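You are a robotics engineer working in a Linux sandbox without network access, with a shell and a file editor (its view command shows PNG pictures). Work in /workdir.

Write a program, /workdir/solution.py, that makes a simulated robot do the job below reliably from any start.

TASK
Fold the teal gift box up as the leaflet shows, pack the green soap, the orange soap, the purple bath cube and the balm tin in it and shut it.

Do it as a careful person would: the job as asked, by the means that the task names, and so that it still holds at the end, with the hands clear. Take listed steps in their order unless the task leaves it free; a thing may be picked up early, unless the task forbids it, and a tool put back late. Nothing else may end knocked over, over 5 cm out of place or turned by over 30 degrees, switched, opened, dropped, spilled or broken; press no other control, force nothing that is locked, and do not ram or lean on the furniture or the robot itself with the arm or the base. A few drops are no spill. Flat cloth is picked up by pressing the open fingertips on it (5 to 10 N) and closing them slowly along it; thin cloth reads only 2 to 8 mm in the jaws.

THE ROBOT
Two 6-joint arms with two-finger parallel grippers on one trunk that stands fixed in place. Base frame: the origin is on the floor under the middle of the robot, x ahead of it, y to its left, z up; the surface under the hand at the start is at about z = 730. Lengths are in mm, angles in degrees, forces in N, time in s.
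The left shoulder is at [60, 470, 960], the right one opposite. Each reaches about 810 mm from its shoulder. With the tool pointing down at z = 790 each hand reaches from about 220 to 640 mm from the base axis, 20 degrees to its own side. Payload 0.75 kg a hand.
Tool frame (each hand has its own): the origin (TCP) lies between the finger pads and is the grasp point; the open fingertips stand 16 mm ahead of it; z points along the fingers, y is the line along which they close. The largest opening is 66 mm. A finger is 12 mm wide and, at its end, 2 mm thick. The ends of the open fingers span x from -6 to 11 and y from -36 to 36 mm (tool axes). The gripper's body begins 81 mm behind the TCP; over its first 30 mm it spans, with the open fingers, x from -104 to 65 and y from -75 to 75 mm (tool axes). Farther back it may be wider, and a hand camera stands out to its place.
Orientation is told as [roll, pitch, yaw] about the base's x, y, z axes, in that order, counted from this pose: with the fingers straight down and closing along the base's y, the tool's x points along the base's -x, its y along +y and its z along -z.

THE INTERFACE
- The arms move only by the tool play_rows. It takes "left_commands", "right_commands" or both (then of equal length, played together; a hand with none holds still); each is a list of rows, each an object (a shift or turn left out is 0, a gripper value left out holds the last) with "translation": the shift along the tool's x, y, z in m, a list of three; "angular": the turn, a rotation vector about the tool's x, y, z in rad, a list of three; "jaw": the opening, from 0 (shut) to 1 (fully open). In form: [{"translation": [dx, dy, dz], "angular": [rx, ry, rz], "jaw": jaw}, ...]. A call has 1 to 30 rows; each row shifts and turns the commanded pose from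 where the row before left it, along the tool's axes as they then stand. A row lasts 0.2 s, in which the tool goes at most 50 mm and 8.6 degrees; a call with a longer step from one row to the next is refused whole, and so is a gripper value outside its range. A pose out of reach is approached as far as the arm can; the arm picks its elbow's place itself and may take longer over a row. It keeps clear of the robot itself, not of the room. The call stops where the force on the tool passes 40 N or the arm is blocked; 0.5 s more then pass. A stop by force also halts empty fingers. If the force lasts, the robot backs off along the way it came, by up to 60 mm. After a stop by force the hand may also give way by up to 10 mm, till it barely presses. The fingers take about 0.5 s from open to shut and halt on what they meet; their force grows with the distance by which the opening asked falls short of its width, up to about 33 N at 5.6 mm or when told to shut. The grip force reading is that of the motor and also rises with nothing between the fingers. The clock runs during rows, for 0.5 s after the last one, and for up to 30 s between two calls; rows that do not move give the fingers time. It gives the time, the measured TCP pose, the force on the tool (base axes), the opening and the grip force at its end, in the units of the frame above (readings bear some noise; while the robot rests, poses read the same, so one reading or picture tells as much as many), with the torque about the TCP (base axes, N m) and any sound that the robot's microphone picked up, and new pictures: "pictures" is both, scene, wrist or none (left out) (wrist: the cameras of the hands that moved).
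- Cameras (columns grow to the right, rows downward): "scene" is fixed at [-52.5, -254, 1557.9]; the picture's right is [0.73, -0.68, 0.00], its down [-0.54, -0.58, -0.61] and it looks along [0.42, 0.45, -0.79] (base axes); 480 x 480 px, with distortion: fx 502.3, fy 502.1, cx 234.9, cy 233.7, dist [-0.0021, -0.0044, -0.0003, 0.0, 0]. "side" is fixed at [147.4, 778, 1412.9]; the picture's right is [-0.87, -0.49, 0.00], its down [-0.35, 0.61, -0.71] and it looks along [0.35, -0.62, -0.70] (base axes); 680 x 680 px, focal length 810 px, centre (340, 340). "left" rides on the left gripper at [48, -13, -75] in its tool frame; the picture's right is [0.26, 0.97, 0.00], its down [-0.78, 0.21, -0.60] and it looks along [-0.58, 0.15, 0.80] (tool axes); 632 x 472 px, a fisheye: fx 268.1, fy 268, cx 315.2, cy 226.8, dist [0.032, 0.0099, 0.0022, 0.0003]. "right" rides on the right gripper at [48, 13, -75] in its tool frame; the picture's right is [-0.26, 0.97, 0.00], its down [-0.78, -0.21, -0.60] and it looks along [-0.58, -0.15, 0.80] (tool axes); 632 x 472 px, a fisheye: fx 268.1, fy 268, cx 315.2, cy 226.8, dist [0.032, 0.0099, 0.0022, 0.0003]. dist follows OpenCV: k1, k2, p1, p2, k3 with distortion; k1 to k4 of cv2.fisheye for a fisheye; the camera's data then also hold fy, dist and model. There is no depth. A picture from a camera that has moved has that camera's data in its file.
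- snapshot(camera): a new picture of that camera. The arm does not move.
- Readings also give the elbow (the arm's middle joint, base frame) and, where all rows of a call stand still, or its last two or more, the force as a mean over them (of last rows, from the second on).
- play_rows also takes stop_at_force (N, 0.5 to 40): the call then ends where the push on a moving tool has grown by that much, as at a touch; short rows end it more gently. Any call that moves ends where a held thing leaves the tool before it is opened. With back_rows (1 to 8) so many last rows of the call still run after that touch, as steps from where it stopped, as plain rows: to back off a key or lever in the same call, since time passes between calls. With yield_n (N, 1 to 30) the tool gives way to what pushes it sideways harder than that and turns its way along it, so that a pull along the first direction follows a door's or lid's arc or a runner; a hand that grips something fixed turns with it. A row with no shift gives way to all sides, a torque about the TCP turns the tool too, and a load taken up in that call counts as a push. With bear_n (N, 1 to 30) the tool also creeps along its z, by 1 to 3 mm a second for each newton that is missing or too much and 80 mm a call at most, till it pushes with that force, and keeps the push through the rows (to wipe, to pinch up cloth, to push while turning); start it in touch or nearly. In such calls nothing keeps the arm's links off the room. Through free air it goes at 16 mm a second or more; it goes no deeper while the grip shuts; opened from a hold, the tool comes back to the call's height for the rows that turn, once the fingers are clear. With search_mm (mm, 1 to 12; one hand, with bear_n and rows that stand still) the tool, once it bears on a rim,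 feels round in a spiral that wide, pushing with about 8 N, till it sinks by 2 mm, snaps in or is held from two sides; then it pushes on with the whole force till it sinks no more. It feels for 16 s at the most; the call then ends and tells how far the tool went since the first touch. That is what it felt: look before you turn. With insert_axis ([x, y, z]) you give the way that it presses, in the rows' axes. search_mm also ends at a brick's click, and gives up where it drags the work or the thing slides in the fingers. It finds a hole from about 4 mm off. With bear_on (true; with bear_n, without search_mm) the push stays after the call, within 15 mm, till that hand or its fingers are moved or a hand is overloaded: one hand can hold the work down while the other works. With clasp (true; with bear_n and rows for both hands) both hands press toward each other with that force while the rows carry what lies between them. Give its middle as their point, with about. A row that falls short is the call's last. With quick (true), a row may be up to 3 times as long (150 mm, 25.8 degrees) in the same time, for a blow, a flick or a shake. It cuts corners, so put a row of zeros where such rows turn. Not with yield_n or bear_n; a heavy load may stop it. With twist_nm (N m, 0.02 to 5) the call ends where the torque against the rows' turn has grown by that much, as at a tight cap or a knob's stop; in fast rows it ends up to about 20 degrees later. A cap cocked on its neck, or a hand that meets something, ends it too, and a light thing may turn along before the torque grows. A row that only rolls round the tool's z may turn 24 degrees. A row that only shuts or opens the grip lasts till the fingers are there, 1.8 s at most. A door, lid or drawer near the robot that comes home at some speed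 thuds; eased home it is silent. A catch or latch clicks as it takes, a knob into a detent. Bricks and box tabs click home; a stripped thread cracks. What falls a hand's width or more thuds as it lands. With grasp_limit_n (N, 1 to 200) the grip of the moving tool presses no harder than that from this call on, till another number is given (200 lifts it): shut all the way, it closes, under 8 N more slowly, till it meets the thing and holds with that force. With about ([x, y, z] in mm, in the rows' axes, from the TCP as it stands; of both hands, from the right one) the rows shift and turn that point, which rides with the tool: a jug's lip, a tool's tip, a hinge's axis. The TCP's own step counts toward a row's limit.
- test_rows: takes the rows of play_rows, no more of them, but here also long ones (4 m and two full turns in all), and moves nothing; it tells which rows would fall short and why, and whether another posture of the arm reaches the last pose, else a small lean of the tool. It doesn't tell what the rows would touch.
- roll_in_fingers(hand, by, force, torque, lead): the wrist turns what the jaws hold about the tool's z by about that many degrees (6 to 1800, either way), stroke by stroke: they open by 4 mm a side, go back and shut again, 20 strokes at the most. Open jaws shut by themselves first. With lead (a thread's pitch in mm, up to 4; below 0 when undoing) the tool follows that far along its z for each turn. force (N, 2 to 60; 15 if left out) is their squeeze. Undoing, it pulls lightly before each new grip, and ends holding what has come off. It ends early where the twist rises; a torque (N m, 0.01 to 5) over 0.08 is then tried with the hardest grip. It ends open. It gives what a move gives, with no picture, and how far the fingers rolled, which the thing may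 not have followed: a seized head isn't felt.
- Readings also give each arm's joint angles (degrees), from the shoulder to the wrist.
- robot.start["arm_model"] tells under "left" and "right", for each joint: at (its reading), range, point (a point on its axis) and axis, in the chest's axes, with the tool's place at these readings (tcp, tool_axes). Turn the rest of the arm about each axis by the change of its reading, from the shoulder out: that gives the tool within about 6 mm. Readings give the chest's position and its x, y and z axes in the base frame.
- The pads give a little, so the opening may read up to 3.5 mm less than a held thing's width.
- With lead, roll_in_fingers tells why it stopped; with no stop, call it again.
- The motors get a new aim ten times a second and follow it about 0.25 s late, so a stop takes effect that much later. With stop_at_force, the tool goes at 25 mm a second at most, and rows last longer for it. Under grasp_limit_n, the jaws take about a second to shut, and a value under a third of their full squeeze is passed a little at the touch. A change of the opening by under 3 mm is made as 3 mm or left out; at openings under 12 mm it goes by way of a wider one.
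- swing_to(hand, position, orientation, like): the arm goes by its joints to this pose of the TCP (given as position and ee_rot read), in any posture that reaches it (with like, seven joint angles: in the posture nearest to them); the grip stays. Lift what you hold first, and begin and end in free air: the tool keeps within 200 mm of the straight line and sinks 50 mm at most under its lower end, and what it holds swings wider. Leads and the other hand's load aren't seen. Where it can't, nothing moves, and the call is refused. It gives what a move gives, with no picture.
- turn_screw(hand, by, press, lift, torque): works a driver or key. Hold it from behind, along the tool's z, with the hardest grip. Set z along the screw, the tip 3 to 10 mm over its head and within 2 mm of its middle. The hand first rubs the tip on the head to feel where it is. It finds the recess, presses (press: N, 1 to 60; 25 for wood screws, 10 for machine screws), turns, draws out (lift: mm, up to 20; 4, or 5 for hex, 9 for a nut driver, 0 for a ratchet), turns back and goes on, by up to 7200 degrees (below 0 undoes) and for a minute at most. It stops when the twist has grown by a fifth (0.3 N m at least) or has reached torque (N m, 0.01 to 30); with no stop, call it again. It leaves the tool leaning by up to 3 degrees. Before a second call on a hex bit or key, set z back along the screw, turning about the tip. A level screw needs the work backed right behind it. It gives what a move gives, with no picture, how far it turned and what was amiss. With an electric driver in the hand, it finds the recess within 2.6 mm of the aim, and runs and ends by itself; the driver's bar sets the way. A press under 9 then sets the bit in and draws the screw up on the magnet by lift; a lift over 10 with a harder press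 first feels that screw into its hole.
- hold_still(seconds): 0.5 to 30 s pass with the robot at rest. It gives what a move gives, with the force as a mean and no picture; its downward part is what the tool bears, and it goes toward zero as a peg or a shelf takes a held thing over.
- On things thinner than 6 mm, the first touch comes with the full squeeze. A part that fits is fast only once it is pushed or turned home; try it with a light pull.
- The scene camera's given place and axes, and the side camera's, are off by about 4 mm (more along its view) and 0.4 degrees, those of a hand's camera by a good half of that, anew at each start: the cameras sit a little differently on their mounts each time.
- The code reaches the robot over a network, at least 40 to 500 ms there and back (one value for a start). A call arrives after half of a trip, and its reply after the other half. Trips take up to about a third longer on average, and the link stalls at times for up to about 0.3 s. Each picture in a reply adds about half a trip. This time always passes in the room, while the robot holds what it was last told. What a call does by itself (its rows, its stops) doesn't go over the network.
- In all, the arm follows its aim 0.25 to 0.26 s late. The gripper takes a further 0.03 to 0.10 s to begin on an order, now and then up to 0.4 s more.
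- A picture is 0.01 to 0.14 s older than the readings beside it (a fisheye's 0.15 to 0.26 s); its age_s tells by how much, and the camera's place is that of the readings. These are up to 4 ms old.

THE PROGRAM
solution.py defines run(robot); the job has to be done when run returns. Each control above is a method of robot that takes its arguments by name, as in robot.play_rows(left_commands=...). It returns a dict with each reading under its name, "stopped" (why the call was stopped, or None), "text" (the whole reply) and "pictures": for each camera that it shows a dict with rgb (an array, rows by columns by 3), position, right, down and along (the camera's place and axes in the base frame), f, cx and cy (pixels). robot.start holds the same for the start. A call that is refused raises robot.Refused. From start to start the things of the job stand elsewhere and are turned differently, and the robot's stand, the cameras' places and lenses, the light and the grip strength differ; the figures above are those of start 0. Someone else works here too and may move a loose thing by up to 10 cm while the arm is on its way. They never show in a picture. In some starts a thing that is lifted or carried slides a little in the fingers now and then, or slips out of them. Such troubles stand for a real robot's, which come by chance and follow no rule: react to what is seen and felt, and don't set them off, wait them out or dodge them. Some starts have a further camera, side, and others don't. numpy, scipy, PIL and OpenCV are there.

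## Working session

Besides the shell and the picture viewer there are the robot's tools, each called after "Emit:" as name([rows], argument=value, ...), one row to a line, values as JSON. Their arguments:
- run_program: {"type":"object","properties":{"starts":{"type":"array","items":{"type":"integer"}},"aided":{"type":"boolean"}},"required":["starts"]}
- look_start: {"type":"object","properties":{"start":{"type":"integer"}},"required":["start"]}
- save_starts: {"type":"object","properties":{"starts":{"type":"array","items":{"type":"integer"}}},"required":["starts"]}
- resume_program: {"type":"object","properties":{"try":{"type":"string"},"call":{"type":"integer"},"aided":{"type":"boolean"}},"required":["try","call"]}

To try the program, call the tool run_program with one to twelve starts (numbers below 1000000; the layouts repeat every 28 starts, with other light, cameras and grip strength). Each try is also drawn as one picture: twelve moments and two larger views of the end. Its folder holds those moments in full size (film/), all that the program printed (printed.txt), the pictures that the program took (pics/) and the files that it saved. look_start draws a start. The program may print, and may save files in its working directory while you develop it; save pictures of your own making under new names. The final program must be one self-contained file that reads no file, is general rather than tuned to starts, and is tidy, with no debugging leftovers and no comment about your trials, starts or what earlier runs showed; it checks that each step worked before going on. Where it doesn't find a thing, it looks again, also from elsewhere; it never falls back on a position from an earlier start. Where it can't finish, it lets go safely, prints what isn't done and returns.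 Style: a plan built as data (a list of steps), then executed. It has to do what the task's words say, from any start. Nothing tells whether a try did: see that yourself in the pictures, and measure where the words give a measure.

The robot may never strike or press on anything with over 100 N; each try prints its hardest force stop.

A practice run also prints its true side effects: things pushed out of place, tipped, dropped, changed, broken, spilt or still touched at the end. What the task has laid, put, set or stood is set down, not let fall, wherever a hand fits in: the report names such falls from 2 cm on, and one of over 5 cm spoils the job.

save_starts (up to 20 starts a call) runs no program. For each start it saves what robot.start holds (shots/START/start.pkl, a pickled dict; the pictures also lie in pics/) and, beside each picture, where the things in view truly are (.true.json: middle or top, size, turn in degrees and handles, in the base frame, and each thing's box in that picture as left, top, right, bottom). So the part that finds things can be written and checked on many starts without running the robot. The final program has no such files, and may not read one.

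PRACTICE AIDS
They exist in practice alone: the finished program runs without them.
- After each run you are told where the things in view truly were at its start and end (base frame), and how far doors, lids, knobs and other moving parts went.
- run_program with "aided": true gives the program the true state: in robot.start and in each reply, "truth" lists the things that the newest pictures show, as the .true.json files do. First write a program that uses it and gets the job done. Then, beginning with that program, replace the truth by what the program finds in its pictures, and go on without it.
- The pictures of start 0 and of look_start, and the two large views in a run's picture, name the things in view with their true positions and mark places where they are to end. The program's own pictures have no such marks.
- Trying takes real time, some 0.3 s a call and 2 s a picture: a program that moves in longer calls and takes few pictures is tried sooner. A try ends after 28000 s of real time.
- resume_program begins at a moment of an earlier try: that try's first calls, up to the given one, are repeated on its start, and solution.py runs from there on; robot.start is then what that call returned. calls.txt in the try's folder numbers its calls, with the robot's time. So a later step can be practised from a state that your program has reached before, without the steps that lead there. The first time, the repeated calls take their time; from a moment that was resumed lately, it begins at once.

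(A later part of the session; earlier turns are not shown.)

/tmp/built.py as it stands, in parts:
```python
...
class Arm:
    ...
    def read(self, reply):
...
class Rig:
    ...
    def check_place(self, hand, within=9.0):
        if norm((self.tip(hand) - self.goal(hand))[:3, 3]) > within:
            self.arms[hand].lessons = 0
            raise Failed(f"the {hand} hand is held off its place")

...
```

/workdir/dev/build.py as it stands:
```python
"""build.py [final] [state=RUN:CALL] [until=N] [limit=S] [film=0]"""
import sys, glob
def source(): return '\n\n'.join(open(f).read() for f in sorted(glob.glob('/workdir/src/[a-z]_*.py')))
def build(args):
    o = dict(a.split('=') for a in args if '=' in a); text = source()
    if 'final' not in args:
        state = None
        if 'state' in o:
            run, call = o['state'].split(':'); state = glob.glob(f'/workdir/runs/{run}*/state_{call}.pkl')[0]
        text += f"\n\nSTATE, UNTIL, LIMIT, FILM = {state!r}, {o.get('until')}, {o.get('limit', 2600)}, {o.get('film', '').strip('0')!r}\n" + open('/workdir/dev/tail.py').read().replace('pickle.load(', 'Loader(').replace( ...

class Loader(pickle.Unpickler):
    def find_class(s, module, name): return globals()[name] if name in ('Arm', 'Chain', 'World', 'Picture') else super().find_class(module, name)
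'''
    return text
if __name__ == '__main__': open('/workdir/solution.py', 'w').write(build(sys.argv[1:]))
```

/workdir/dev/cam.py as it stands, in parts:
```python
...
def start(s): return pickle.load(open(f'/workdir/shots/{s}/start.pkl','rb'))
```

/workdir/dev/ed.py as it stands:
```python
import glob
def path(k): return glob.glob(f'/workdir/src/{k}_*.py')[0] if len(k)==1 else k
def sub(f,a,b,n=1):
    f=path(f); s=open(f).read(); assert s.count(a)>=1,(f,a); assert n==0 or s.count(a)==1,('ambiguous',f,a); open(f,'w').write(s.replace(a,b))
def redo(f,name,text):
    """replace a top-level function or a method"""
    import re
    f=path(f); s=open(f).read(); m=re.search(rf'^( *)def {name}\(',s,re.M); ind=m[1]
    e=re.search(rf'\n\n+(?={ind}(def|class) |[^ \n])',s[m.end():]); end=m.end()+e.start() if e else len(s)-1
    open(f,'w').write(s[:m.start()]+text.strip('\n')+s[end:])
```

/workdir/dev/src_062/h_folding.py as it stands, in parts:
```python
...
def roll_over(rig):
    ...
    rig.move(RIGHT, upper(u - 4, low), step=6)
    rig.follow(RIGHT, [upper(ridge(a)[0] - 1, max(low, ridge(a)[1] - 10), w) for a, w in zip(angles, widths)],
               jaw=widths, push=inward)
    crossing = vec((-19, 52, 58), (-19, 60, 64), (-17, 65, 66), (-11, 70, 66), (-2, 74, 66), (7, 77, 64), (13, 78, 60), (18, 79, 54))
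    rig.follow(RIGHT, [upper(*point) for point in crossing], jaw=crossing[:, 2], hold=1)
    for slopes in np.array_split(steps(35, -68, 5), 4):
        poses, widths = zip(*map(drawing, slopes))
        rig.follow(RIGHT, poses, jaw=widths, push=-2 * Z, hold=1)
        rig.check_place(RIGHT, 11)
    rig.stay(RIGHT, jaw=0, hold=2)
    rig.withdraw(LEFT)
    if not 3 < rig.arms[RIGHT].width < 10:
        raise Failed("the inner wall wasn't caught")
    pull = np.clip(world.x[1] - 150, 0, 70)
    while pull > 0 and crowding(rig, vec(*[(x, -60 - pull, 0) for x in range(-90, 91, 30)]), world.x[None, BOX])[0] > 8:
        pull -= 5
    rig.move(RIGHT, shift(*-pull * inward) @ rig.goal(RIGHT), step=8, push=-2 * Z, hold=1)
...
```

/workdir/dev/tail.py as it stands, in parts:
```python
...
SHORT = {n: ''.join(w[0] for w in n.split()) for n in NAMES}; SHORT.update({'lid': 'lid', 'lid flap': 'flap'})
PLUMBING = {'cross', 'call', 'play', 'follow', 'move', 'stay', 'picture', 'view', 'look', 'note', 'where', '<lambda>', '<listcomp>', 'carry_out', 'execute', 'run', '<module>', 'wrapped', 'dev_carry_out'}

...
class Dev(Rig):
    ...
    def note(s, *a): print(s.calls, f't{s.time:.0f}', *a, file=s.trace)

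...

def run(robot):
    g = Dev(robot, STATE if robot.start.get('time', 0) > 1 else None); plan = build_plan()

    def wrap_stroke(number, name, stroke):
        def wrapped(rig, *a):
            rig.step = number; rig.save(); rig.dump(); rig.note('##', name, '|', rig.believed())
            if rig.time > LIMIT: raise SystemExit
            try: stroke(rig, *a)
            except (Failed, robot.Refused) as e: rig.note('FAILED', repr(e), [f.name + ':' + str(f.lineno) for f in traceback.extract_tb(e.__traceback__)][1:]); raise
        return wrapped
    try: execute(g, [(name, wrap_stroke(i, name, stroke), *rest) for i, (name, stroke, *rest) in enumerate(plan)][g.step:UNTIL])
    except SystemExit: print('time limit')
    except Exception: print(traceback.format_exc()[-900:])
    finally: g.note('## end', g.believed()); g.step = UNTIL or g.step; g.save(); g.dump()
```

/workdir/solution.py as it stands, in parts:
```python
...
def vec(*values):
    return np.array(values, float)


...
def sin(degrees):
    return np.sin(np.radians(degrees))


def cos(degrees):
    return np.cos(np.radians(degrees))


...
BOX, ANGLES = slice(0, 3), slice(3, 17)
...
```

```bash
cd /workdir; python3 dev/tr.py 062_41 305 400 | cut -c1-190 | grep -v "park\|inspect>tr"
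```

```text
305 look l inspect 0.91 @339 206 -1 moved[-0.4 -0.3 -0. ] err[11. 0.1 -0. ]
305 ## roll the front wall over and lock it | @339 206 -1
306 L hold>app 29 [0 25 76][0 26 90] e[0 0 0] F[2 -1 5] w65.5
307 look l hold_base>hold>approach 0.89 @338 203 -1 moved[-0.8 -2.8 0.1] err[10.2 -2.7 0. ]
308 L roll_over>hold_base>hold:1118 1 [0 29 74][0 25 90] e[-1 0 -1] F[0 0 4] w0.0
309 L hold_base>hold>settle 9 [-1 25 8][0 26 90] e[-1 0 -1] F[-5 3 6] w0.0
310 L roll_over>hold_base>hold:1120 4 [-1 25 3][0 26 90] e[-1 0 2] F[-10 7 15] w0.0
311 L roll_over>hold_base>hold:1121 3 [0 24 3][0 26 89] e[0 -1 2] F[-8 5 23] w0.0
312 R roll_over>app 15 [-25 -170 70][44 4 1] e[0 0 0] F[2 2 3] w66.0
313 look r roll_over>approach 0.76 @338 203 -1 moved[-0.3 -0.2 -0.2] err[8. -1. -0.2]
314 R roll_over:1589 1 [-25 -169 68][44 4 2] e[-1 -1 -2] F[2 -1 2] w0.0
315 R roll_over:1592 2 [-27 -159 26][44 4 2] e[-2 -3 -2] F[-5 -8 6] w0.0
316 R roll_over>settle 5 [-26 -139 6][32 4 1] e[-1 -1 -2] F[-7 -12 4] w0.0
317 R roll_over>settle 3 [-26 -139 7][32 4 1] e[-1 -1 -1] F[-5 -10 4] w0.0
318 R roll_over:1599 3 [-25 -120 7][32 4 1] e[0 0 -1] F[-6 -13 4] w0.0
319 R roll_over:1600 15 [-24 -97 28][44 4 1] e[0 0 0] F[-7 -12 6] w50.9
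320 R roll_over:1603 9 [-24 -63 59][44 4 1] e[0 -2 -1] F[-7 -16 4] w53.5
321 R roll_over:1606 7 [-24 -54 44][44 4 2] e[0 -2 -3] F[-5 -14 6] w44.4
322 R roll_over:1606 6 [-25 -53 37][38 -2 -1] e[0 -1 -1] F[0 1 1] w34.1 !! r6 held thing left
323 L roll_over>recover:800 3 [2 24 3][-1 26 90] e[1 -1 2] F[4 -3 17] w0.0
324 R roll_over:1606 2 [-25 -53 38][37 -2 -1] e[0 0 0] F[8 14 -6] w34.1
325 R roll_over:1606 6 [-25 -52 40][30 -10 -3] e[1 1 8] F[-5 -18 7] w27.4
326 R roll_over:1606 6 [-25 -53 39][22 -19 -4] e[0 3 11] F[-4 -13 8] w14.2
326 FAILED Failed('the right hand is held off its place') ['fold_front:1680', 'roll_over:1607', 'check_place:855']
327 R regain>let_go:2040 3 [-24 -53 40][22 -20 -4] e[1 1 1] F[-1 0 -3] w32.2
328 R regain>let_go>withdraw 8 [-34 -62 166][23 -20 -4] e[-1 0 7] F[0 -1 -6] w31.9
329 L regain>let_go:2040 3 [3 25 4][-1 26 90] e[1 1 0] F[-1 0 -3] w17.8
330 L regain>let_go>withdraw 9 [1 36 161][-2 26 90] e[0 1 1] F[-1 0 -7] w18.0
334 look l regain>inspect 0.91 fw=43/47 wt=5/2~10 iw=81~9 @335 206 -1 moved[-2.8 3. -0.2] err[8.1 1.1 -0.4]
336 look l regain>inspect 0.91 iw=86/81~9 @337 205 -2 moved[1.6 -1.4 -0.2] err[9.7 -0.3 -0.6]
338 look l regain>inspect 0.91 wt=10/2~11 iw=75/81~10 @337 201 -1 moved[0.4 -3.4 0.1] err[10.1 -3.7 -0.5]
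340 look l regain>inspect 0.89 wt=6~10 iw=80~9 @336 203 -1 moved[-1.4 1.3 0.2] err[8.8 -2.4 -0.3]
340 ## roll the front wall over and lock it | wt=6~10 iw=80~9 @336 203 -1
341 L hold>app 17 [0 27 76][0 26 90] e[1 1 1] F[2 -1 4] w66.0
342 look l hold_base>hold>approach 0.97 wt=3/2~9 iw=82~8 @336 202 -1 moved[0.4 -0.1 0.1] err[9.2 -2.5 -0.3]
343 L roll_over>hold_base>hold:1118 1 [-1 27 74][0 26 90] e[0 2 -1] F[-3 2 4] w0.0
344 L hold_base>hold>settle 9 [-1 26 9][0 26 90] e[-1 1 -1] F[-5 3 6] w0.0
345 L roll_over>hold_base>hold:1120 4 [0 25 3][0 26 90] e[0 0 2] F[-9 7 16] w0.0
346 L roll_over>hold_base>hold:1121 3 [1 25 3][-1 26 90] e[1 0 2] F[-8 3 22] w0.0
347 R roll_over>app 15 [-24 -168 72][44 3 1] e[1 2 2] F[2 1 4] w66.0
348 look r roll_over>approach 0.88 iw=84/81~6 @336 202 -1 moved[-0.1 -0.7 -0.2] err[7. -1.2 -0.4]
349 R roll_over:1589 1 [-25 -167 70][44 4 2] e[0 1 0] F[0 -1 2] w0.0
350 R roll_over:1592 2 [-25 -141 50][44 3 2] e[0 -1 1] F[-5 -10 5] w0.0
351 R roll_over>settle 5 [-25 -123 30][44 4 1] e[0 -1 0] F[-4 -10 5] w0.0
352 R roll_over:1599 4 [-26 -105 29][44 3 1] e[-1 0 0] F[-5 -12 6] w0.0
353 R roll_over:1600 7 [-24 -96 29][44 4 1] e[0 1 1] F[-6 -13 5] w48.7
354 R roll_over:1603 9 [-24 -62 60][44 4 1] e[1 -1 0] F[-5 -13 4] w53.5
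355 R roll_over:1606 7 [-23 -53 46][44 4 1] e[1 0 -1] F[-7 -14 5] w43.0
356 R roll_over:1606 6 [-24 -53 41][38 -2 -1] e[2 0 4] F[-1 0 1] w33.6 !! r6 held thing left
357 L roll_over>recover:800 3 [2 25 3][-1 26 90] e[2 -1 3] F[5 -5 11] w0.0
358 R roll_over:1606 2 [-23 -52 41][38 -3 -1] e[2 0 4] F[-5 -13 3] w33.6
359 R roll_over:1606 6 [-23 -52 40][30 -11 -3] e[2 1 9] F[-4 -14 5] w23.0
360 R roll_over:1606 6 [-24 -54 38][22 -19 -4] e[2 3 11] F[-5 -20 6] w14.9
360 FAILED Failed('the right hand is held off its place') ['fold_front:1680', 'roll_over:1607', 'check_place:855']
361 R regain>let_go:2040 3 [-23 -53 39][22 -20 -4] e[0 0 1] F[2 7 -3] w32.9
362 R regain>let_go>withdraw 8 [-31 -62 167][23 -20 -5] e[1 1 8] F[-1 0 -5] w32.9
363 L regain>let_go:2040 3 [2 26 3][-1 26 90] e[1 1 0] F[-1 0 -5] w18.0
364 L regain>let_go>withdraw 9 [2 37 161][-1 27 90] e[0 1 2] F[-1 0 -7] w18.0
368 look l regain>inspect 0.96 fw=48 wt=7~10 iw=82~9 @335 200 -2 moved[-1. -1.7 -0.3] err[10. -2.9 -0.7]
370 look l regain>inspect 0.92 wt=1/7~10 iw=87/81~9 @334 201 -2 moved[-0.6 0.9 -0.1] err[9.4 -2. -0.8]
372 look l regain>inspect 0.94 wt=-2~10 iw=90/81~9 @334 201 -2 moved[-0.4 -0. 0.1] err[9. -2. -0.7]
374 look l regain>inspect 0.97 wt=-6/7~9 iw=93/81~8 @335 201 -2 moved[0.8 0.5 -0.1] err[9.8 -1.5 -0.8]
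374 ## roll the front wall over and lock it | wt=-6/7~9 iw=93/81~8 @335 201 -2
375 L hold>app 28 [1 27 76][-1 26 90] e[1 0 1] F[1 0 6] w66.0
376 look l hold_base>hold>approach 0.98 wt=-7/7~8 iw=94/81~8 @335 201 -2 moved[-0.2 -0.7 0.1] err[9.6 -2.2 -0.6]
377 L roll_over>hold_base>hold:1118 1 [1 27 74][0 25 90] e[0 0 0] F[-1 0 3] w0.0
378 L hold_base>hold>settle 9 [-1 25 8][0 26 90] e[-1 0 -1] F[-7 4 5] w0.0
379 L roll_over>hold_base>hold:1120 4 [0 24 3][0 26 90] e[0 -1 2] F[-6 6 14] w0.0
380 L roll_over>hold_base>hold:1121 3 [0 24 3][-1 26 89] e[0 -1 2] F[-8 5 21] w0.0
381 R roll_over>app 15 [-26 -169 73][45 3 1] e[-1 1 3] F[0 1 3] w65.8
382 look r roll_over>approach 0.87 wt=-7/7~6 iw=95/81~6 @334 201 -2 moved[-0.8 -0.2 -0.1] err[7.7 -1.4 -0.7]
383 R roll_over:1589 1 [-25 -169 71][44 4 1] e[-1 0 1] F[1 1 3] w0.0
384 R roll_over:1592 2 [-26 -139 54][44 4 1] e[-1 -1 2] F[-5 -10 4] w0.0
385 R roll_over>settle 5 [-26 -119 33][44 4 2] e[-1 0 1] F[-4 -11 4] w0.0
386 R roll_over:1599 4 [-26 -102 33][44 4 2] e[-1 -1 1] F[-6 -11 5] w0.0
387 R roll_over:1600 6 [-24 -97 29][44 4 1] e[0 -1 1] F[-6 -12 5] w48.7
388 R roll_over:1603 9 [-25 -62 61][44 4 2] e[0 -1 1] F[-7 -15 3] w54.0
389 R roll_over:1606 7 [-25 -54 47][44 4 2] e[0 -2 0] F[-5 -11 6] w44.2
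390 R roll_over:1606 6 [-25 -53 38][38 -2 -1] e[1 -1 0] F[-6 -15 6] w33.8
391 R roll_over:1606 6 [-25 -53 33][30 -10 -3] e[1 -1 2] F[1 3 -1] w23.8 !! r6 held thing left
392 L roll_over>recover:800 3 [2 24 3][-1 26 90] e[1 -2 3] F[4 -5 12] w0.0
393 R roll_over:1606 2 [-25 -52 34][30 -11 -3] e[1 1 3] F[2 4 3] w23.8
394 R roll_over:1606 6 [-25 -54 35][22 -19 -4] e[0 2 7] F[-4 -18 2] w13.9
395 R roll_over:1608 3 [-25 -54 34][22 -19 -4] e[0 2 7] F[-3 -7 2] w11.5
396 L roll_over>withdraw 7 [1 26 121][0 26 90] e[0 1 1] F[-2 0 -8] w0.0
397 R roll_over:1615 8 [-26 -104 32][22 -19 -4] e[0 3 4] F[3 17 -4] w5.0
398 R roll_over:1617 7 [-25 -54 33][8 -20 -2] e[0 3 9] F[-4 -18 6] w5.0
399 R press_tabs:1642 2 [-25 -54 33][7 -20 -1] e[1 4 9] F[-4 -17 2] w9.6
400 R press_tabs:1643 4 [-23 -52 35][8 -31 -2] e[2 5 11] F[4 18 -4] w10.3
```

```bash
cd /workdir; for d in runs/06[12]_start* runs/054_start*; do echo -n "${d#runs/} "; grep -h "R roll_over:\|FAILED.*roll_over" $d/trace.txt | python3 -c "
import sys,re
L=sys.stdin.read().splitlines(); out=[]
ln=[int(re.search(r'roll_over:(\d+)',l)[1]) for l in L]
from collections import Counter
main=Counter(ln).most_common(1)[0][0]
for l,n in zip(L,ln):
    if 'FAILED' in l: out.append('FAIL|')
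    elif n==main and '!!' not in l:
        e=re.search(r' e\[(.*?)\]',l)[1].split(); out.append(e[2])
    elif n==main+2: out.append('w'+l.split(' w')[-1].split()[0]+'|')
print(' '.join(out))"; done
```

```text
061_start22 061_start23 061_start26 061_start27 061_start28 FAIL|
061_start29 061_start30 061_start32 062_start31 062_start33 FAIL|
062_start34 062_start35 062_start36 062_start37 062_start38 062_start39 062_start40 062_start41 FAIL| FAIL|
062_start42 FAIL|
062_start44 054_start13 FAIL|
054_start15 054_start16 054_start17 054_start18 054_start19 FAIL|
054_start20 054_start21 FAIL|Traceback (most recent call last):
  File "<string>", line 6, in <module>
    main=Counter(ln).most_common(1)[0][0]
         ~~~~~~~~~~~~~~~~~~~~~~~~~~^^^
IndexError: list index out of range
Traceback (most recent call last):
  File "<string>", line 6, in <module>
    main=Counter(ln).most_common(1)[0][0]
         ~~~~~~~~~~~~~~~~~~~~~~~~~~^^^
IndexError: list index out of range
Traceback (most recent call last):
  File "<string>", line 6, in <module>
    main=Counter(ln).most_common(1)[0][0]
         ~~~~~~~~~~~~~~~~~~~~~~~~~~^^^
IndexError: list index out of range
Traceback (most recent call last):
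  File "<string>", line 6, in <module>
    main=Counter(ln).most_common(1)[0][0]
         ~~~~~~~~~~~~~~~~~~~~~~~~~~^^^
IndexError: list index out of range
Traceback (most recent call last):
  File "<string>", line 6, in <module>
    main=Counter(ln).most_common(1)[0][0]
         ~~~~~~~~~~~~~~~~~~~~~~~~~~^^^
IndexError: list index out of range
Traceback (most recent call last):
  File "<string>", line 6, in <module>
    main=Counter(ln).most_common(1)[0][0]
         ~~~~~~~~~~~~~~~~~~~~~~~~~~^^^
IndexError: list index out of range
Traceback (most recent call last):
  File "<string>", line 6, in <module>
    main=Counter(ln).most_common(1)[0][0]
         ~~~~~~~~~~~~~~~~~~~~~~~~~~^^^
IndexError: list index out of range
Traceback (most recent call last):
  File "<string>", line 6, in <module>
    main=Counter(ln).most_common(1)[0][0]
         ~~~~~~~~~~~~~~~~~~~~~~~~~~^^^
IndexError: list index out of range
Traceback (most recent call last):
  File "<string>", line 6, in <module>
    main=Counter(ln).most_common(1)[0][0]
         ~~~~~~~~~~~~~~~~~~~~~~~~~~^^^
IndexError: list index out of range
Traceback (most recent call last):
  File "<string>", line 6, in <module>
    main=Counter(ln).most_common(1)[0][0]
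         ~~~~~~~~~~~~~~~~~~~~~~~~~~^^^
IndexError: list index out of range
Traceback (most recent call last):
  File "<string>", line 6, in <module>
    main=Counter(ln).most_common(1)[0][0]
         ~~~~~~~~~~~~~~~~~~~~~~~~~~^^^
IndexError: list index out of range
Traceback (most recent call last):
  File "<string>", line 6, in <module>
    main=Counter(ln).most_common(1)[0][0]
         ~~~~~~~~~~~~~~~~~~~~~~~~~~^^^
IndexError: list index out of range
Traceback (most recent call last):
  File "<string>", line 6, in <module>
    main=Counter(ln).most_common(1)[0][0]
         ~~~~~~~~~~~~~~~~~~~~~~~~~~^^^
IndexError: list index out of range
Traceback (most recent call last):
  File "<string>", line 6, in <module>
    main=Counter(ln).most_common(1)[0][0]
         ~~~~~~~~~~~~~~~~~~~~~~~~~~^^^
IndexError: list index out of range
Traceback (most recent call last):
  File "<string>", line 6, in <module>
    main=Counter(ln).most_common(1)[0][0]
         ~~~~~~~~~~~~~~~~~~~~~~~~~~^^^
IndexError: list index out of range
Traceback (most recent call last):
  File "<string>", line 6, in <module>
    main=Counter(ln).most_common(1)[0][0]
         ~~~~~~~~~~~~~~~~~~~~~~~~~~^^^
IndexError: list index out of range
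Traceback (most recent call last):
  File "<string>", line 6, in <module>
    main=Counter(ln).most_common(1)[0][0]
         ~~~~~~~~~~~~~~~~~~~~~~~~~~^^^
IndexError: list index out of range
Traceback (most recent call last):
  File "<string>", line 6, in <module>
    main=Counter(ln).most_common(1)[0][0]
         ~~~~~~~~~~~~~~~~~~~~~~~~~~^^^
IndexError: list index out of range
Traceback (most recent call last):
  File "<string>", line 6, in <module>
    main=Counter(ln).most_common(1)[0][0]
         ~~~~~~~~~~~~~~~~~~~~~~~~~~^^^
IndexError: list index out of range
Traceback (most recent call last):
  File "<string>", line 6, in <module>
    main=Counter(ln).most_common(1)[0][0]
         ~~~~~~~~~~~~~~~~~~~~~~~~~~^^^
IndexError: list index out of range
Traceback (most recent call last):
  File "<string>", line 6, in <module>
    main=Counter(ln).most_common(1)[0][0]
         ~~~~~~~~~~~~~~~~~~~~~~~~~~^^^
IndexError: list index out of range
```

```bash
cd /workdir; cat > dev/roll_stats.py <<'E'
import sys, re, glob
from collections import Counter
for d in sorted(sum((glob.glob(f'/workdir/runs/{k}_start*') for k in sys.argv[1:]), [])):
    L = [l for l in open(d + '/trace.txt') if re.search(r'R fold_front>roll_over:|FAILED.*roll_over', l)]
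    ln = [int(re.search(r'roll_over:(\d+)', l)[1]) for l in L]; main = Counter(ln).most_common(1)[0][0]; out = []
    for l, n in zip(L, ln):
        if 'FAILED' in l: out.append('FAIL|')
        elif n == main and '!!' not in l: e = re.search(r' e\[(.*?)\]', l)[1].split(); out.append(f'{e[1]},{e[2]}')
        elif n == main + 2: out.append('w' + l.split(' w')[-1].split()[0] + '|')
    print(d.split('/')[-1], ' '.join(out))
E
python3 dev/roll_stats.py 054 061 062
```

```text
054_start13 4,18 FAIL| -1,-4 -1,-2 0,0 1,6 w11.5|
054_start15 -1,-1 0,5 1,9 2,10 w11.7|
054_start16 -1,-2 -1,-1 1,0 1,6 w11.0|
054_start17 -2,-1 0,2 1,10 3,9 w11.5|
054_start18 -2,-3 -1,-1 1,6 2,3 w12.2|
054_start19 -1,-3 0,2 2,10 6,14 FAIL| 0,2 1,2 3,9 3,10 w11.5|
054_start20 -1,0 1,2 0,9 3,11 w11.3|
054_start21 -1,-3 1,-1 2,7 4,5 w12.2| FAIL| 0,-4 -1,0 1,8 3,10 w10.1|
061_start22 -1,-2 0,3 1,8 1,8 w10.5|
061_start23 -2,-4 -1,0 2,8 3,5 w11.8|
061_start26 -1,-1 0,3 1,10 2,7 w11.5|
061_start27 -1,-3 0,1 1,8 3,10 w11.6|
061_start28 -2,-2 0,1 1,10 5,14 FAIL| -3,-3 -2,1 0,9 1,4 w12.4|
061_start29 -1,-3 0,1 2,6 2,8 w11.2|
061_start30 -1,0 1,1 1,5 2,8 w11.4|
061_start32 -1,-2 -1,1 2,10 3,8 w11.6| -2,-3 -1,0 -1,0 -1,1 w12.8|
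062_start31 -1,-2 0,1 0,7 2,8 w11.8|
062_start33 -2,-2 0,3 1,11 2,11 FAIL| -1,-2 -1,0 0,1 1,6 w11.2|
062_start34 -1,-2 -1,5 1,9 3,10 w10.9|
062_start35 -1,-3 2,-2 0,0 2,2 w12.2|
062_start36 -2,-2 0,1 -1,1 1,3 w11.8|
062_start37 0,0 0,3 0,11 3,10 w11.2|
062_start38 -2,-1 -1,1 0,1 3,8 w11.3|
062_start39 -1,-1 0,4 1,7 1,8 w10.5|
062_start40 0,-4 1,0 2,8 2,3 w12.2|
062_start41 -2,-3 0,0 1,8 3,11 FAIL| 0,-1 0,4 1,9 3,11 FAIL| -2,0 -1,0 1,3 2,7 w11.5|
062_start42 -2,-3 -1,0 1,8 5,11 FAIL| -1,-2 0,1 0,-1 1,1 w12.0|
062_start44 0,-3 0,1 1,7 2,8 w10.5|
```

```bash
cd /workdir; python3 - <<'E'
exec(open('dev/ed.py').read())
sub('h', 'rig.check_place(RIGHT, 11)', 'rig.check_place(RIGHT, 16)')
E
python3 dev/tr.py 062_36 25 66 | cut -c1-190 | grep -v "park\|inspect>tr"; echo; python3 dev/tr.py 062_36 440 480 | cut -c1-190 | grep -v "park\|inspect>tr"; echo;  python3 dev/tr.py 062_40 8 30 | cut -c1-190
```

```text
25 look l lever>settle 0.99 @346 179 -102 moved[0. 0. -0.] err[0.9 0.1 -0.7]
26 L lever:1352 3 [-118 0 1][-1 0 90] e[-1 0 1] F[-1 1 11] w65.8
27 L lever:1353 2 [-118 0 1][-2 0 90] e[-1 0 1] F[0 -1 23] w65.6
28 L lever:1355 1 [-117 0 1][-2 0 90] e[-1 0 1] F[-2 -1 20] w59.2
29 L lever:1362 21 [-105 0 20][46 0 90] e[-1 0 -4] F[1 1 3] w46.6 !! r21 held thing left
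30 L lever:1362 2 [-103 -1 20][45 0 90] e[1 -1 -4] F[-8 -7 8] w46.6
31 L lever:1366 3 [-106 3 30][37 -1 90] e[4 3 3] F[6 9 -6] w65.9
32 L lever>release 2 [-108 2 30][36 -1 90] e[3 2 4] F[7 8 -6] w65.9
33 L lever:1368 3 [-109 4 91][23 -1 90] e[0 4 4] F[4 7 -5] w65.9
35 look l inspect 0.99 ls=17 @346 177 -101 moved[-0.2 -1.6 0.4] err[0.8 -0.5 -0.3]
35 ## stand up the right side | @346 177 -101
36 L pinch>app 11 [-121 -3 42][0 0 90] e[0 -3 1] F[2 2 3] w56.0
37 look l carry>pinch>approach 0.98 @345 177 -101 moved[-0.5 -0. 0. ] err[0.3 -0.5 -0.2]
38 L make_room>carry>pinch:1151 1 [-122 -3 41][0 0 90] e[0 -3 0] F[1 -2 -2] w56.0
39 L carry>pinch>settle 6 [-123 -3 3][0 0 90] e[-2 -3 0] F[-3 -6 6] w55.8
40 look l carry>pinch>settle 0.96 @345 178 -101 moved[0.1 0.1 -0. ] err[0.4 -0.4 -0.2]
41 L carry>pinch>settle 3 [-123 -3 3][0 0 90] e[-1 -3 0] F[-1 -5 4] w56.0
42 L carry>pinch>settle 3 [-123 -1 3][0 0 90] e[-1 -1 0] F[-2 -7 3] w56.0
43 L make_room>carry>pinch:1164 16 [-89 3 41][0 0 90] e[2 3 0] F[-4 -8 2] w7.4
44 L make_room>carry>pinch:1167 4 [-88 5 52][0 0 90] e[3 5 1] F[0 -2 -6] w7.4
45 L make_room>carry>pinch:1168 1 [-87 6 47][0 0 90] e[4 6 2] F[2 3 4] w7.4
46 L carry>pinch>grip_card 1 [-88 5 46][0 0 90] e[3 5 1] F[1 2 4] w7.4
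46 FAILED Failed("the jaws didn't shut on the card") ['stand_up:1440', 'make_room:1259', 'carry:1244', 'pinch:1169', 'grip_card']
47 L regain>let_go:2040 3 [-87 8 48][0 -1 90] e[1 3 1] F[-2 -6 0] w25.3
48 L regain>let_go>withdraw 7 [-86 9 158][0 -1 90] e[2 4 -1] F[-1 -1 -6] w25.3
51 look l regain>inspect 0.99 ls=30~3 @344 142 -101 moved[-1.9 -35.2 0.4] err[-0.5 0.4 -0.8]
51 ## stand up the right side | @344 142 -101
52 L pinch>app 10 [-118 3 51][0 0 90] e[1 3 -1] F[2 2 4] w49.9
53 look l carry>pinch>approach 0.95 @343 142 -101 moved[-0.2 0. -0. ] err[-0.6 0.4 -0.9]
54 L make_room>carry>pinch:1151 1 [-119 1 50][0 0 90] e[1 1 -3] F[2 5 -2] w49.9
55 L carry>pinch>settle 7 [-120 0 5][0 0 90] e[0 0 -2] F[1 1 3] w49.9
56 look l carry>pinch>settle 0.99 @343 142 -101 moved[0.1 -0. -0. ] err[-0.5 0.4 -0.9]
57 L make_room>carry>pinch:1164 14 [-92 -1 34][0 0 90] e[-1 -1 1] F[-4 -7 3] w1.0
58 L carry>pinch>grip_card 1 [-92 0 34][0 0 90] e[-1 0 1] F[-5 -7 2] w1.0
59 L make_room>carry:1246 29 [-89 -33 35][0 0 -169] e[0 -2 0] F[-5 -7 2] w1.0
60 L make_room>carry>release 2 [-91 -1 34][0 0 90] e[-2 0 0] F[-3 5 2] w65.8
61 L make_room>carry>withdraw 6 [-92 0 120][0 0 90] e[-3 1 1] F[0 1 -6] w65.8
63 look l make_room>inspect 0.98 ls=49 @429 236 1 moved[10.6 0.5 0.9] err[1.3 -1. -0.2]
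64 L lever>app 20 [114 1 22][-1 0 -90] e[-2 1 -2] F[-2 1 3] w65.8
65 look l lever>approach 0.97 @429 236 1 moved[-0.5 -0.1 -0.2] err[0.8 -1.1 -0.4]
66 L lever:1344 1 [113 2 22][-2 0 -90] e[-3 2 -3] F[-4 1 -4] w65.8

440 L lever>settle 3 [-107 189 6][-3 0 -90] e[-2 2 -1] F[-5 3 4] w65.9
441 L lever>settle 3 [-106 188 7][-3 0 -90] e[-1 1 -1] F[-5 4 3] w65.9
442 L lever:1352 3 [-106 187 3][-3 0 -90] e[-1 0 0] F[-5 5 7] w65.9
443 L lever:1353 2 [-106 186 3][-3 0 -90] e[-1 0 0] F[-3 4 12] w65.9
444 L lever:1355 1 [-106 187 3][-3 0 -90] e[-1 0 0] F[-3 4 13] w57.0
445 L lever:1362 18 [-89 186 17][-45 0 -90] e[1 -1 -4] F[-10 2 7] w41.3
446 L lever:1366 4 [-96 184 29][-36 0 -90] e[3 -3 2] F[9 -3 -6] w65.6
447 L lever>release 2 [-96 184 29][-36 0 -90] e[2 -2 2] F[8 -2 -6] w65.6
448 L lever:1368 3 [-96 186 84][-23 0 -90] e[1 -1 3] F[8 -3 -3] w65.6
450 look l inspect 0.95 llw=21 @409 166 1 moved[7.8 -4.6 -2. ] err[1. -2.9 -0.8]
450 ## stand up the left lid wing | @409 166 1
451 L pinch>app 17 [-113 186 45][0 0 90] e[0 0 3] F[3 0 4] w50.6
452 look l bend>pinch>approach 0.98 @409 167 1 moved[-0.2 1.4 0. ] err[0.8 -1.5 -0.8]
453 L bend>pinch:1151 1 [-113 184 44][0 0 90] e[0 -2 2] F[7 -5 -5] w50.6
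454 L bend>pinch>settle 6 [-113 185 4][0 0 90] e[0 -1 1] F[1 -2 4] w50.6
455 look l bend>pinch>settle 0.83 @409 167 1 moved[0. -0.1 -0. ] err[0.8 -1.7 -0.8]
456 L bend>pinch:1164 15 [-88 184 33][0 0 90] e[-1 -2 0] F[-8 2 2] w6.4
457 L bend>pinch:1167 4 [-87 185 45][0 0 90] e[1 -2 2] F[-2 1 -8] w6.2
458 L bend>pinch:1168 1 [-85 184 37][0 0 90] e[2 -2 0] F[2 -1 4] w6.1
459 L bend>pinch>grip_card 1 [-86 185 37][0 0 90] e[1 -1 0] F[1 -1 5] w6.1
459 FAILED Failed("the jaws didn't shut on the card") ['stand_up:1445', 'bend:1410', 'pinch:1169', 'grip_card']
460 L regain>let_go:2040 3 [-86 185 37][0 0 90] e[-1 0 0] F[-2 2 -2] w24.2
461 L regain>let_go>withdraw 8 [-87 184 161][0 0 89] e[-1 -1 1] F[-1 -1 -6] w24.2
464 look l regain>inspect 0.79 llw=32 @432 163 -0 moved[23.4 -4.5 -1.5] err[3.1 -3.1 0.7]
466 look l regain>inspect 0.83 @431 163 -1 moved[-1. 0.3 -0.3] err[2.1 -2.8 0.4]
466 ## stand up the left lid wing | @431 163 -1
467 L pinch>app 17 [-116 184 50][0 0 90] e[-1 -3 0] F[2 -2 4] w39.0
468 look l bend>pinch>approach 1.00 @431 164 -1 moved[-0.6 1.2 -0.1] err[1.5 -1.6 0.2]
469 L bend>pinch:1151 1 [-114 185 52][0 0 90] e[0 -1 1] F[6 -4 -5] w39.0
470 L bend>pinch>settle 7 [-115 187 8][0 0 90] e[0 1 -2] F[3 -1 5] w39.0
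471 look l bend>pinch>settle 0.70 @430 164 -1 moved[-0.1 -0.1 -0. ] err[1.4 -1.7 0.2]
472 L bend>pinch>settle 3 [-119 189 7][1 -1 90] e[-4 2 -3] F[0 0 -6] w39.0
473 L bend>pinch>settle 3 [-119 188 8][1 -1 90] e[-4 2 -2] F[-2 1 -7] w39.0
474 L bend>pinch:1164 13 [-86 183 33][0 0 90] e[1 -4 1] F[-9 3 2] w1.0
475 L bend>pinch>grip_card 1 [-86 183 33][0 0 90] e[1 -4 1] F[-7 2 2] w1.0
476 L bend:1413 13 [-59 185 18][57 0 90] e[2 -2 0] F[-13 2 6] w1.0
478 L bend:1415 7 [-83 184 34][2 0 90] e[3 -2 2] F[8 -2 -5] w1.0
479 L bend>release 2 [-83 185 34][2 0 90] e[4 -2 2] F[6 -2 -5] w24.0
480 L bend>withdraw 6 [-85 184 121][2 0 90] e[1 -3 2] F[-2 0 -6] w24.0

8 look l survey:1289 0.99 @377 153 -46 moved[0.6 4.4 -2.4] err[5.9 1.5 -0.7]
9 L survey>hover>tr 25 [59 65 117][15 0 -35] e[-1 1 -2] F[-12 -1 1] w66.0
10 look l survey:1289 1.00 @376 153 -45 moved[-0.6 0.7 0.5] err[5.2 2.2 -0.2]
10 ## lift a side | @376 153 -45
11 L lever>app 14 [-115 -3 23][1 0 -90] e[2 -2 -1] F[2 0 5] w66.0
12 look l lever>approach 0.97 @375 154 -46 moved[-1. 0.6 -0.4] err[4.2 2.7 -0.6]
13 L lever:1344 1 [-115 -2 22][1 0 -90] e[1 -2 -2] F[8 -1 -6] w66.0
14 L lever>settle 4 [-116 -2 5][2 0 -90] e[1 -2 -1] F[2 -1 4] w66.0
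15 look l lever>settle 0.94 @375 154 -46 moved[0.1 -0.1 -0. ] err[4.3 2.6 -0.6]
15 FAILED Failed("a pose is out of the left arm's reach") ['lift_a_side:1434', 'lever:1352', 'move:850', 'follow:846', 'postures:826']
16 L regain>let_go:2040 3 [-116 -1 4][2 0 -90] e[1 -2 -1] F[-2 -1 1] w66.0
17 L regain>let_go>withdraw 9 [-119 2 159][2 0 -90] e[-1 2 0] F[1 -1 -6] w66.0
18 L regain>park:894 21 [-230 160 201][0 0 45] e[-1 -1 1] F[7 3 -2] w66.0
19 L regain>inspect>tr 16 [-44 148 160][0 0 -44] e[1 1 1] F[-3 -1 1] w66.0
20 look l regain>inspect 0.99 @375 154 -45 moved[0.1 0.2 0.1] err[4.4 2.8 -0.5]
20 ## lift a side | @375 154 -45
21 L lever>app 26 [-116 -1 24][-2 0 90] e[1 -1 0] F[1 -1 6] w66.0
22 look l lever>approach 0.98 @377 152 -45 moved[1.1 -1.3 0. ] err[5.6 1.4 -0.4]
23 L lever:1344 1 [-116 0 23][-2 0 90] e[1 0 -1] F[-8 -1 3] w66.0
24 L lever>settle 4 [-114 -1 5][-2 0 90] e[2 -1 0] F[-1 1 5] w66.0
25 look l lever>settle 0.97 @377 152 -45 moved[0.2 -0.2 0. ] err[5.8 1.3 -0.4]
26 L lever>settle 3 [-114 -1 4][-2 0 90] e[2 -1 -1] F[6 0 -2] w66.0
27 L lever>settle 3 [-117 0 4][-2 0 90] e[0 0 -2] F[6 0 -4] w66.0
28 L lever:1352 3 [-118 0 1][-1 0 90] e[-2 0 1] F[-2 -1 8] w65.8
29 L lever:1353 2 [-118 0 0][-2 0 90] e[-1 0 0] F[-1 0 21] w65.5
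30 L lever:1355 1 [-117 0 1][-2 0 90] e[-1 0 1] F[-2 -1 18] w59.2
```

```bash
cd /workdir; python3 - <<'E'
exec(open('dev/ed.py').read())
sub('dev/build.py', '''        text += f"\\n\\nSTATE''', '''        text += f"\\n\\nJOLT = {o.get('jolt')}\\n"
        text += f"\\n\\nSTATE''')
sub('dev/tail.py', '''def run(robot):
''', '''plain_approach = approach


def approach(rig, *a, **k):
    rig.approaches = getattr(rig, 'approaches', 0) + 1
    if JOLT:
        rng = np.random.default_rng(int(abs(rig.robot.start['left_position'][0]) * 10))
        if rig.approaches == rng.integers(*JOLT):
            way = rng.uniform(0, 360); move = vec(95 * cos(way), 95 * sin(way), rng.uniform(-15, 15))
            rig.world.x[BOX] += move; rig.offset = None; rig.note('## JOLT', move)
    return plain_approach(rig, *a, **k)


def run(robot):
''')
sub('dev/tail.py', "'dev_carry_out'}", "'dev_carry_out'}")
E
python3 dev/build.py "jolt=(1,4)" until=3; grep -n "^JOLT" solution.py
```

```text
2105:JOLT = (1,4)
```

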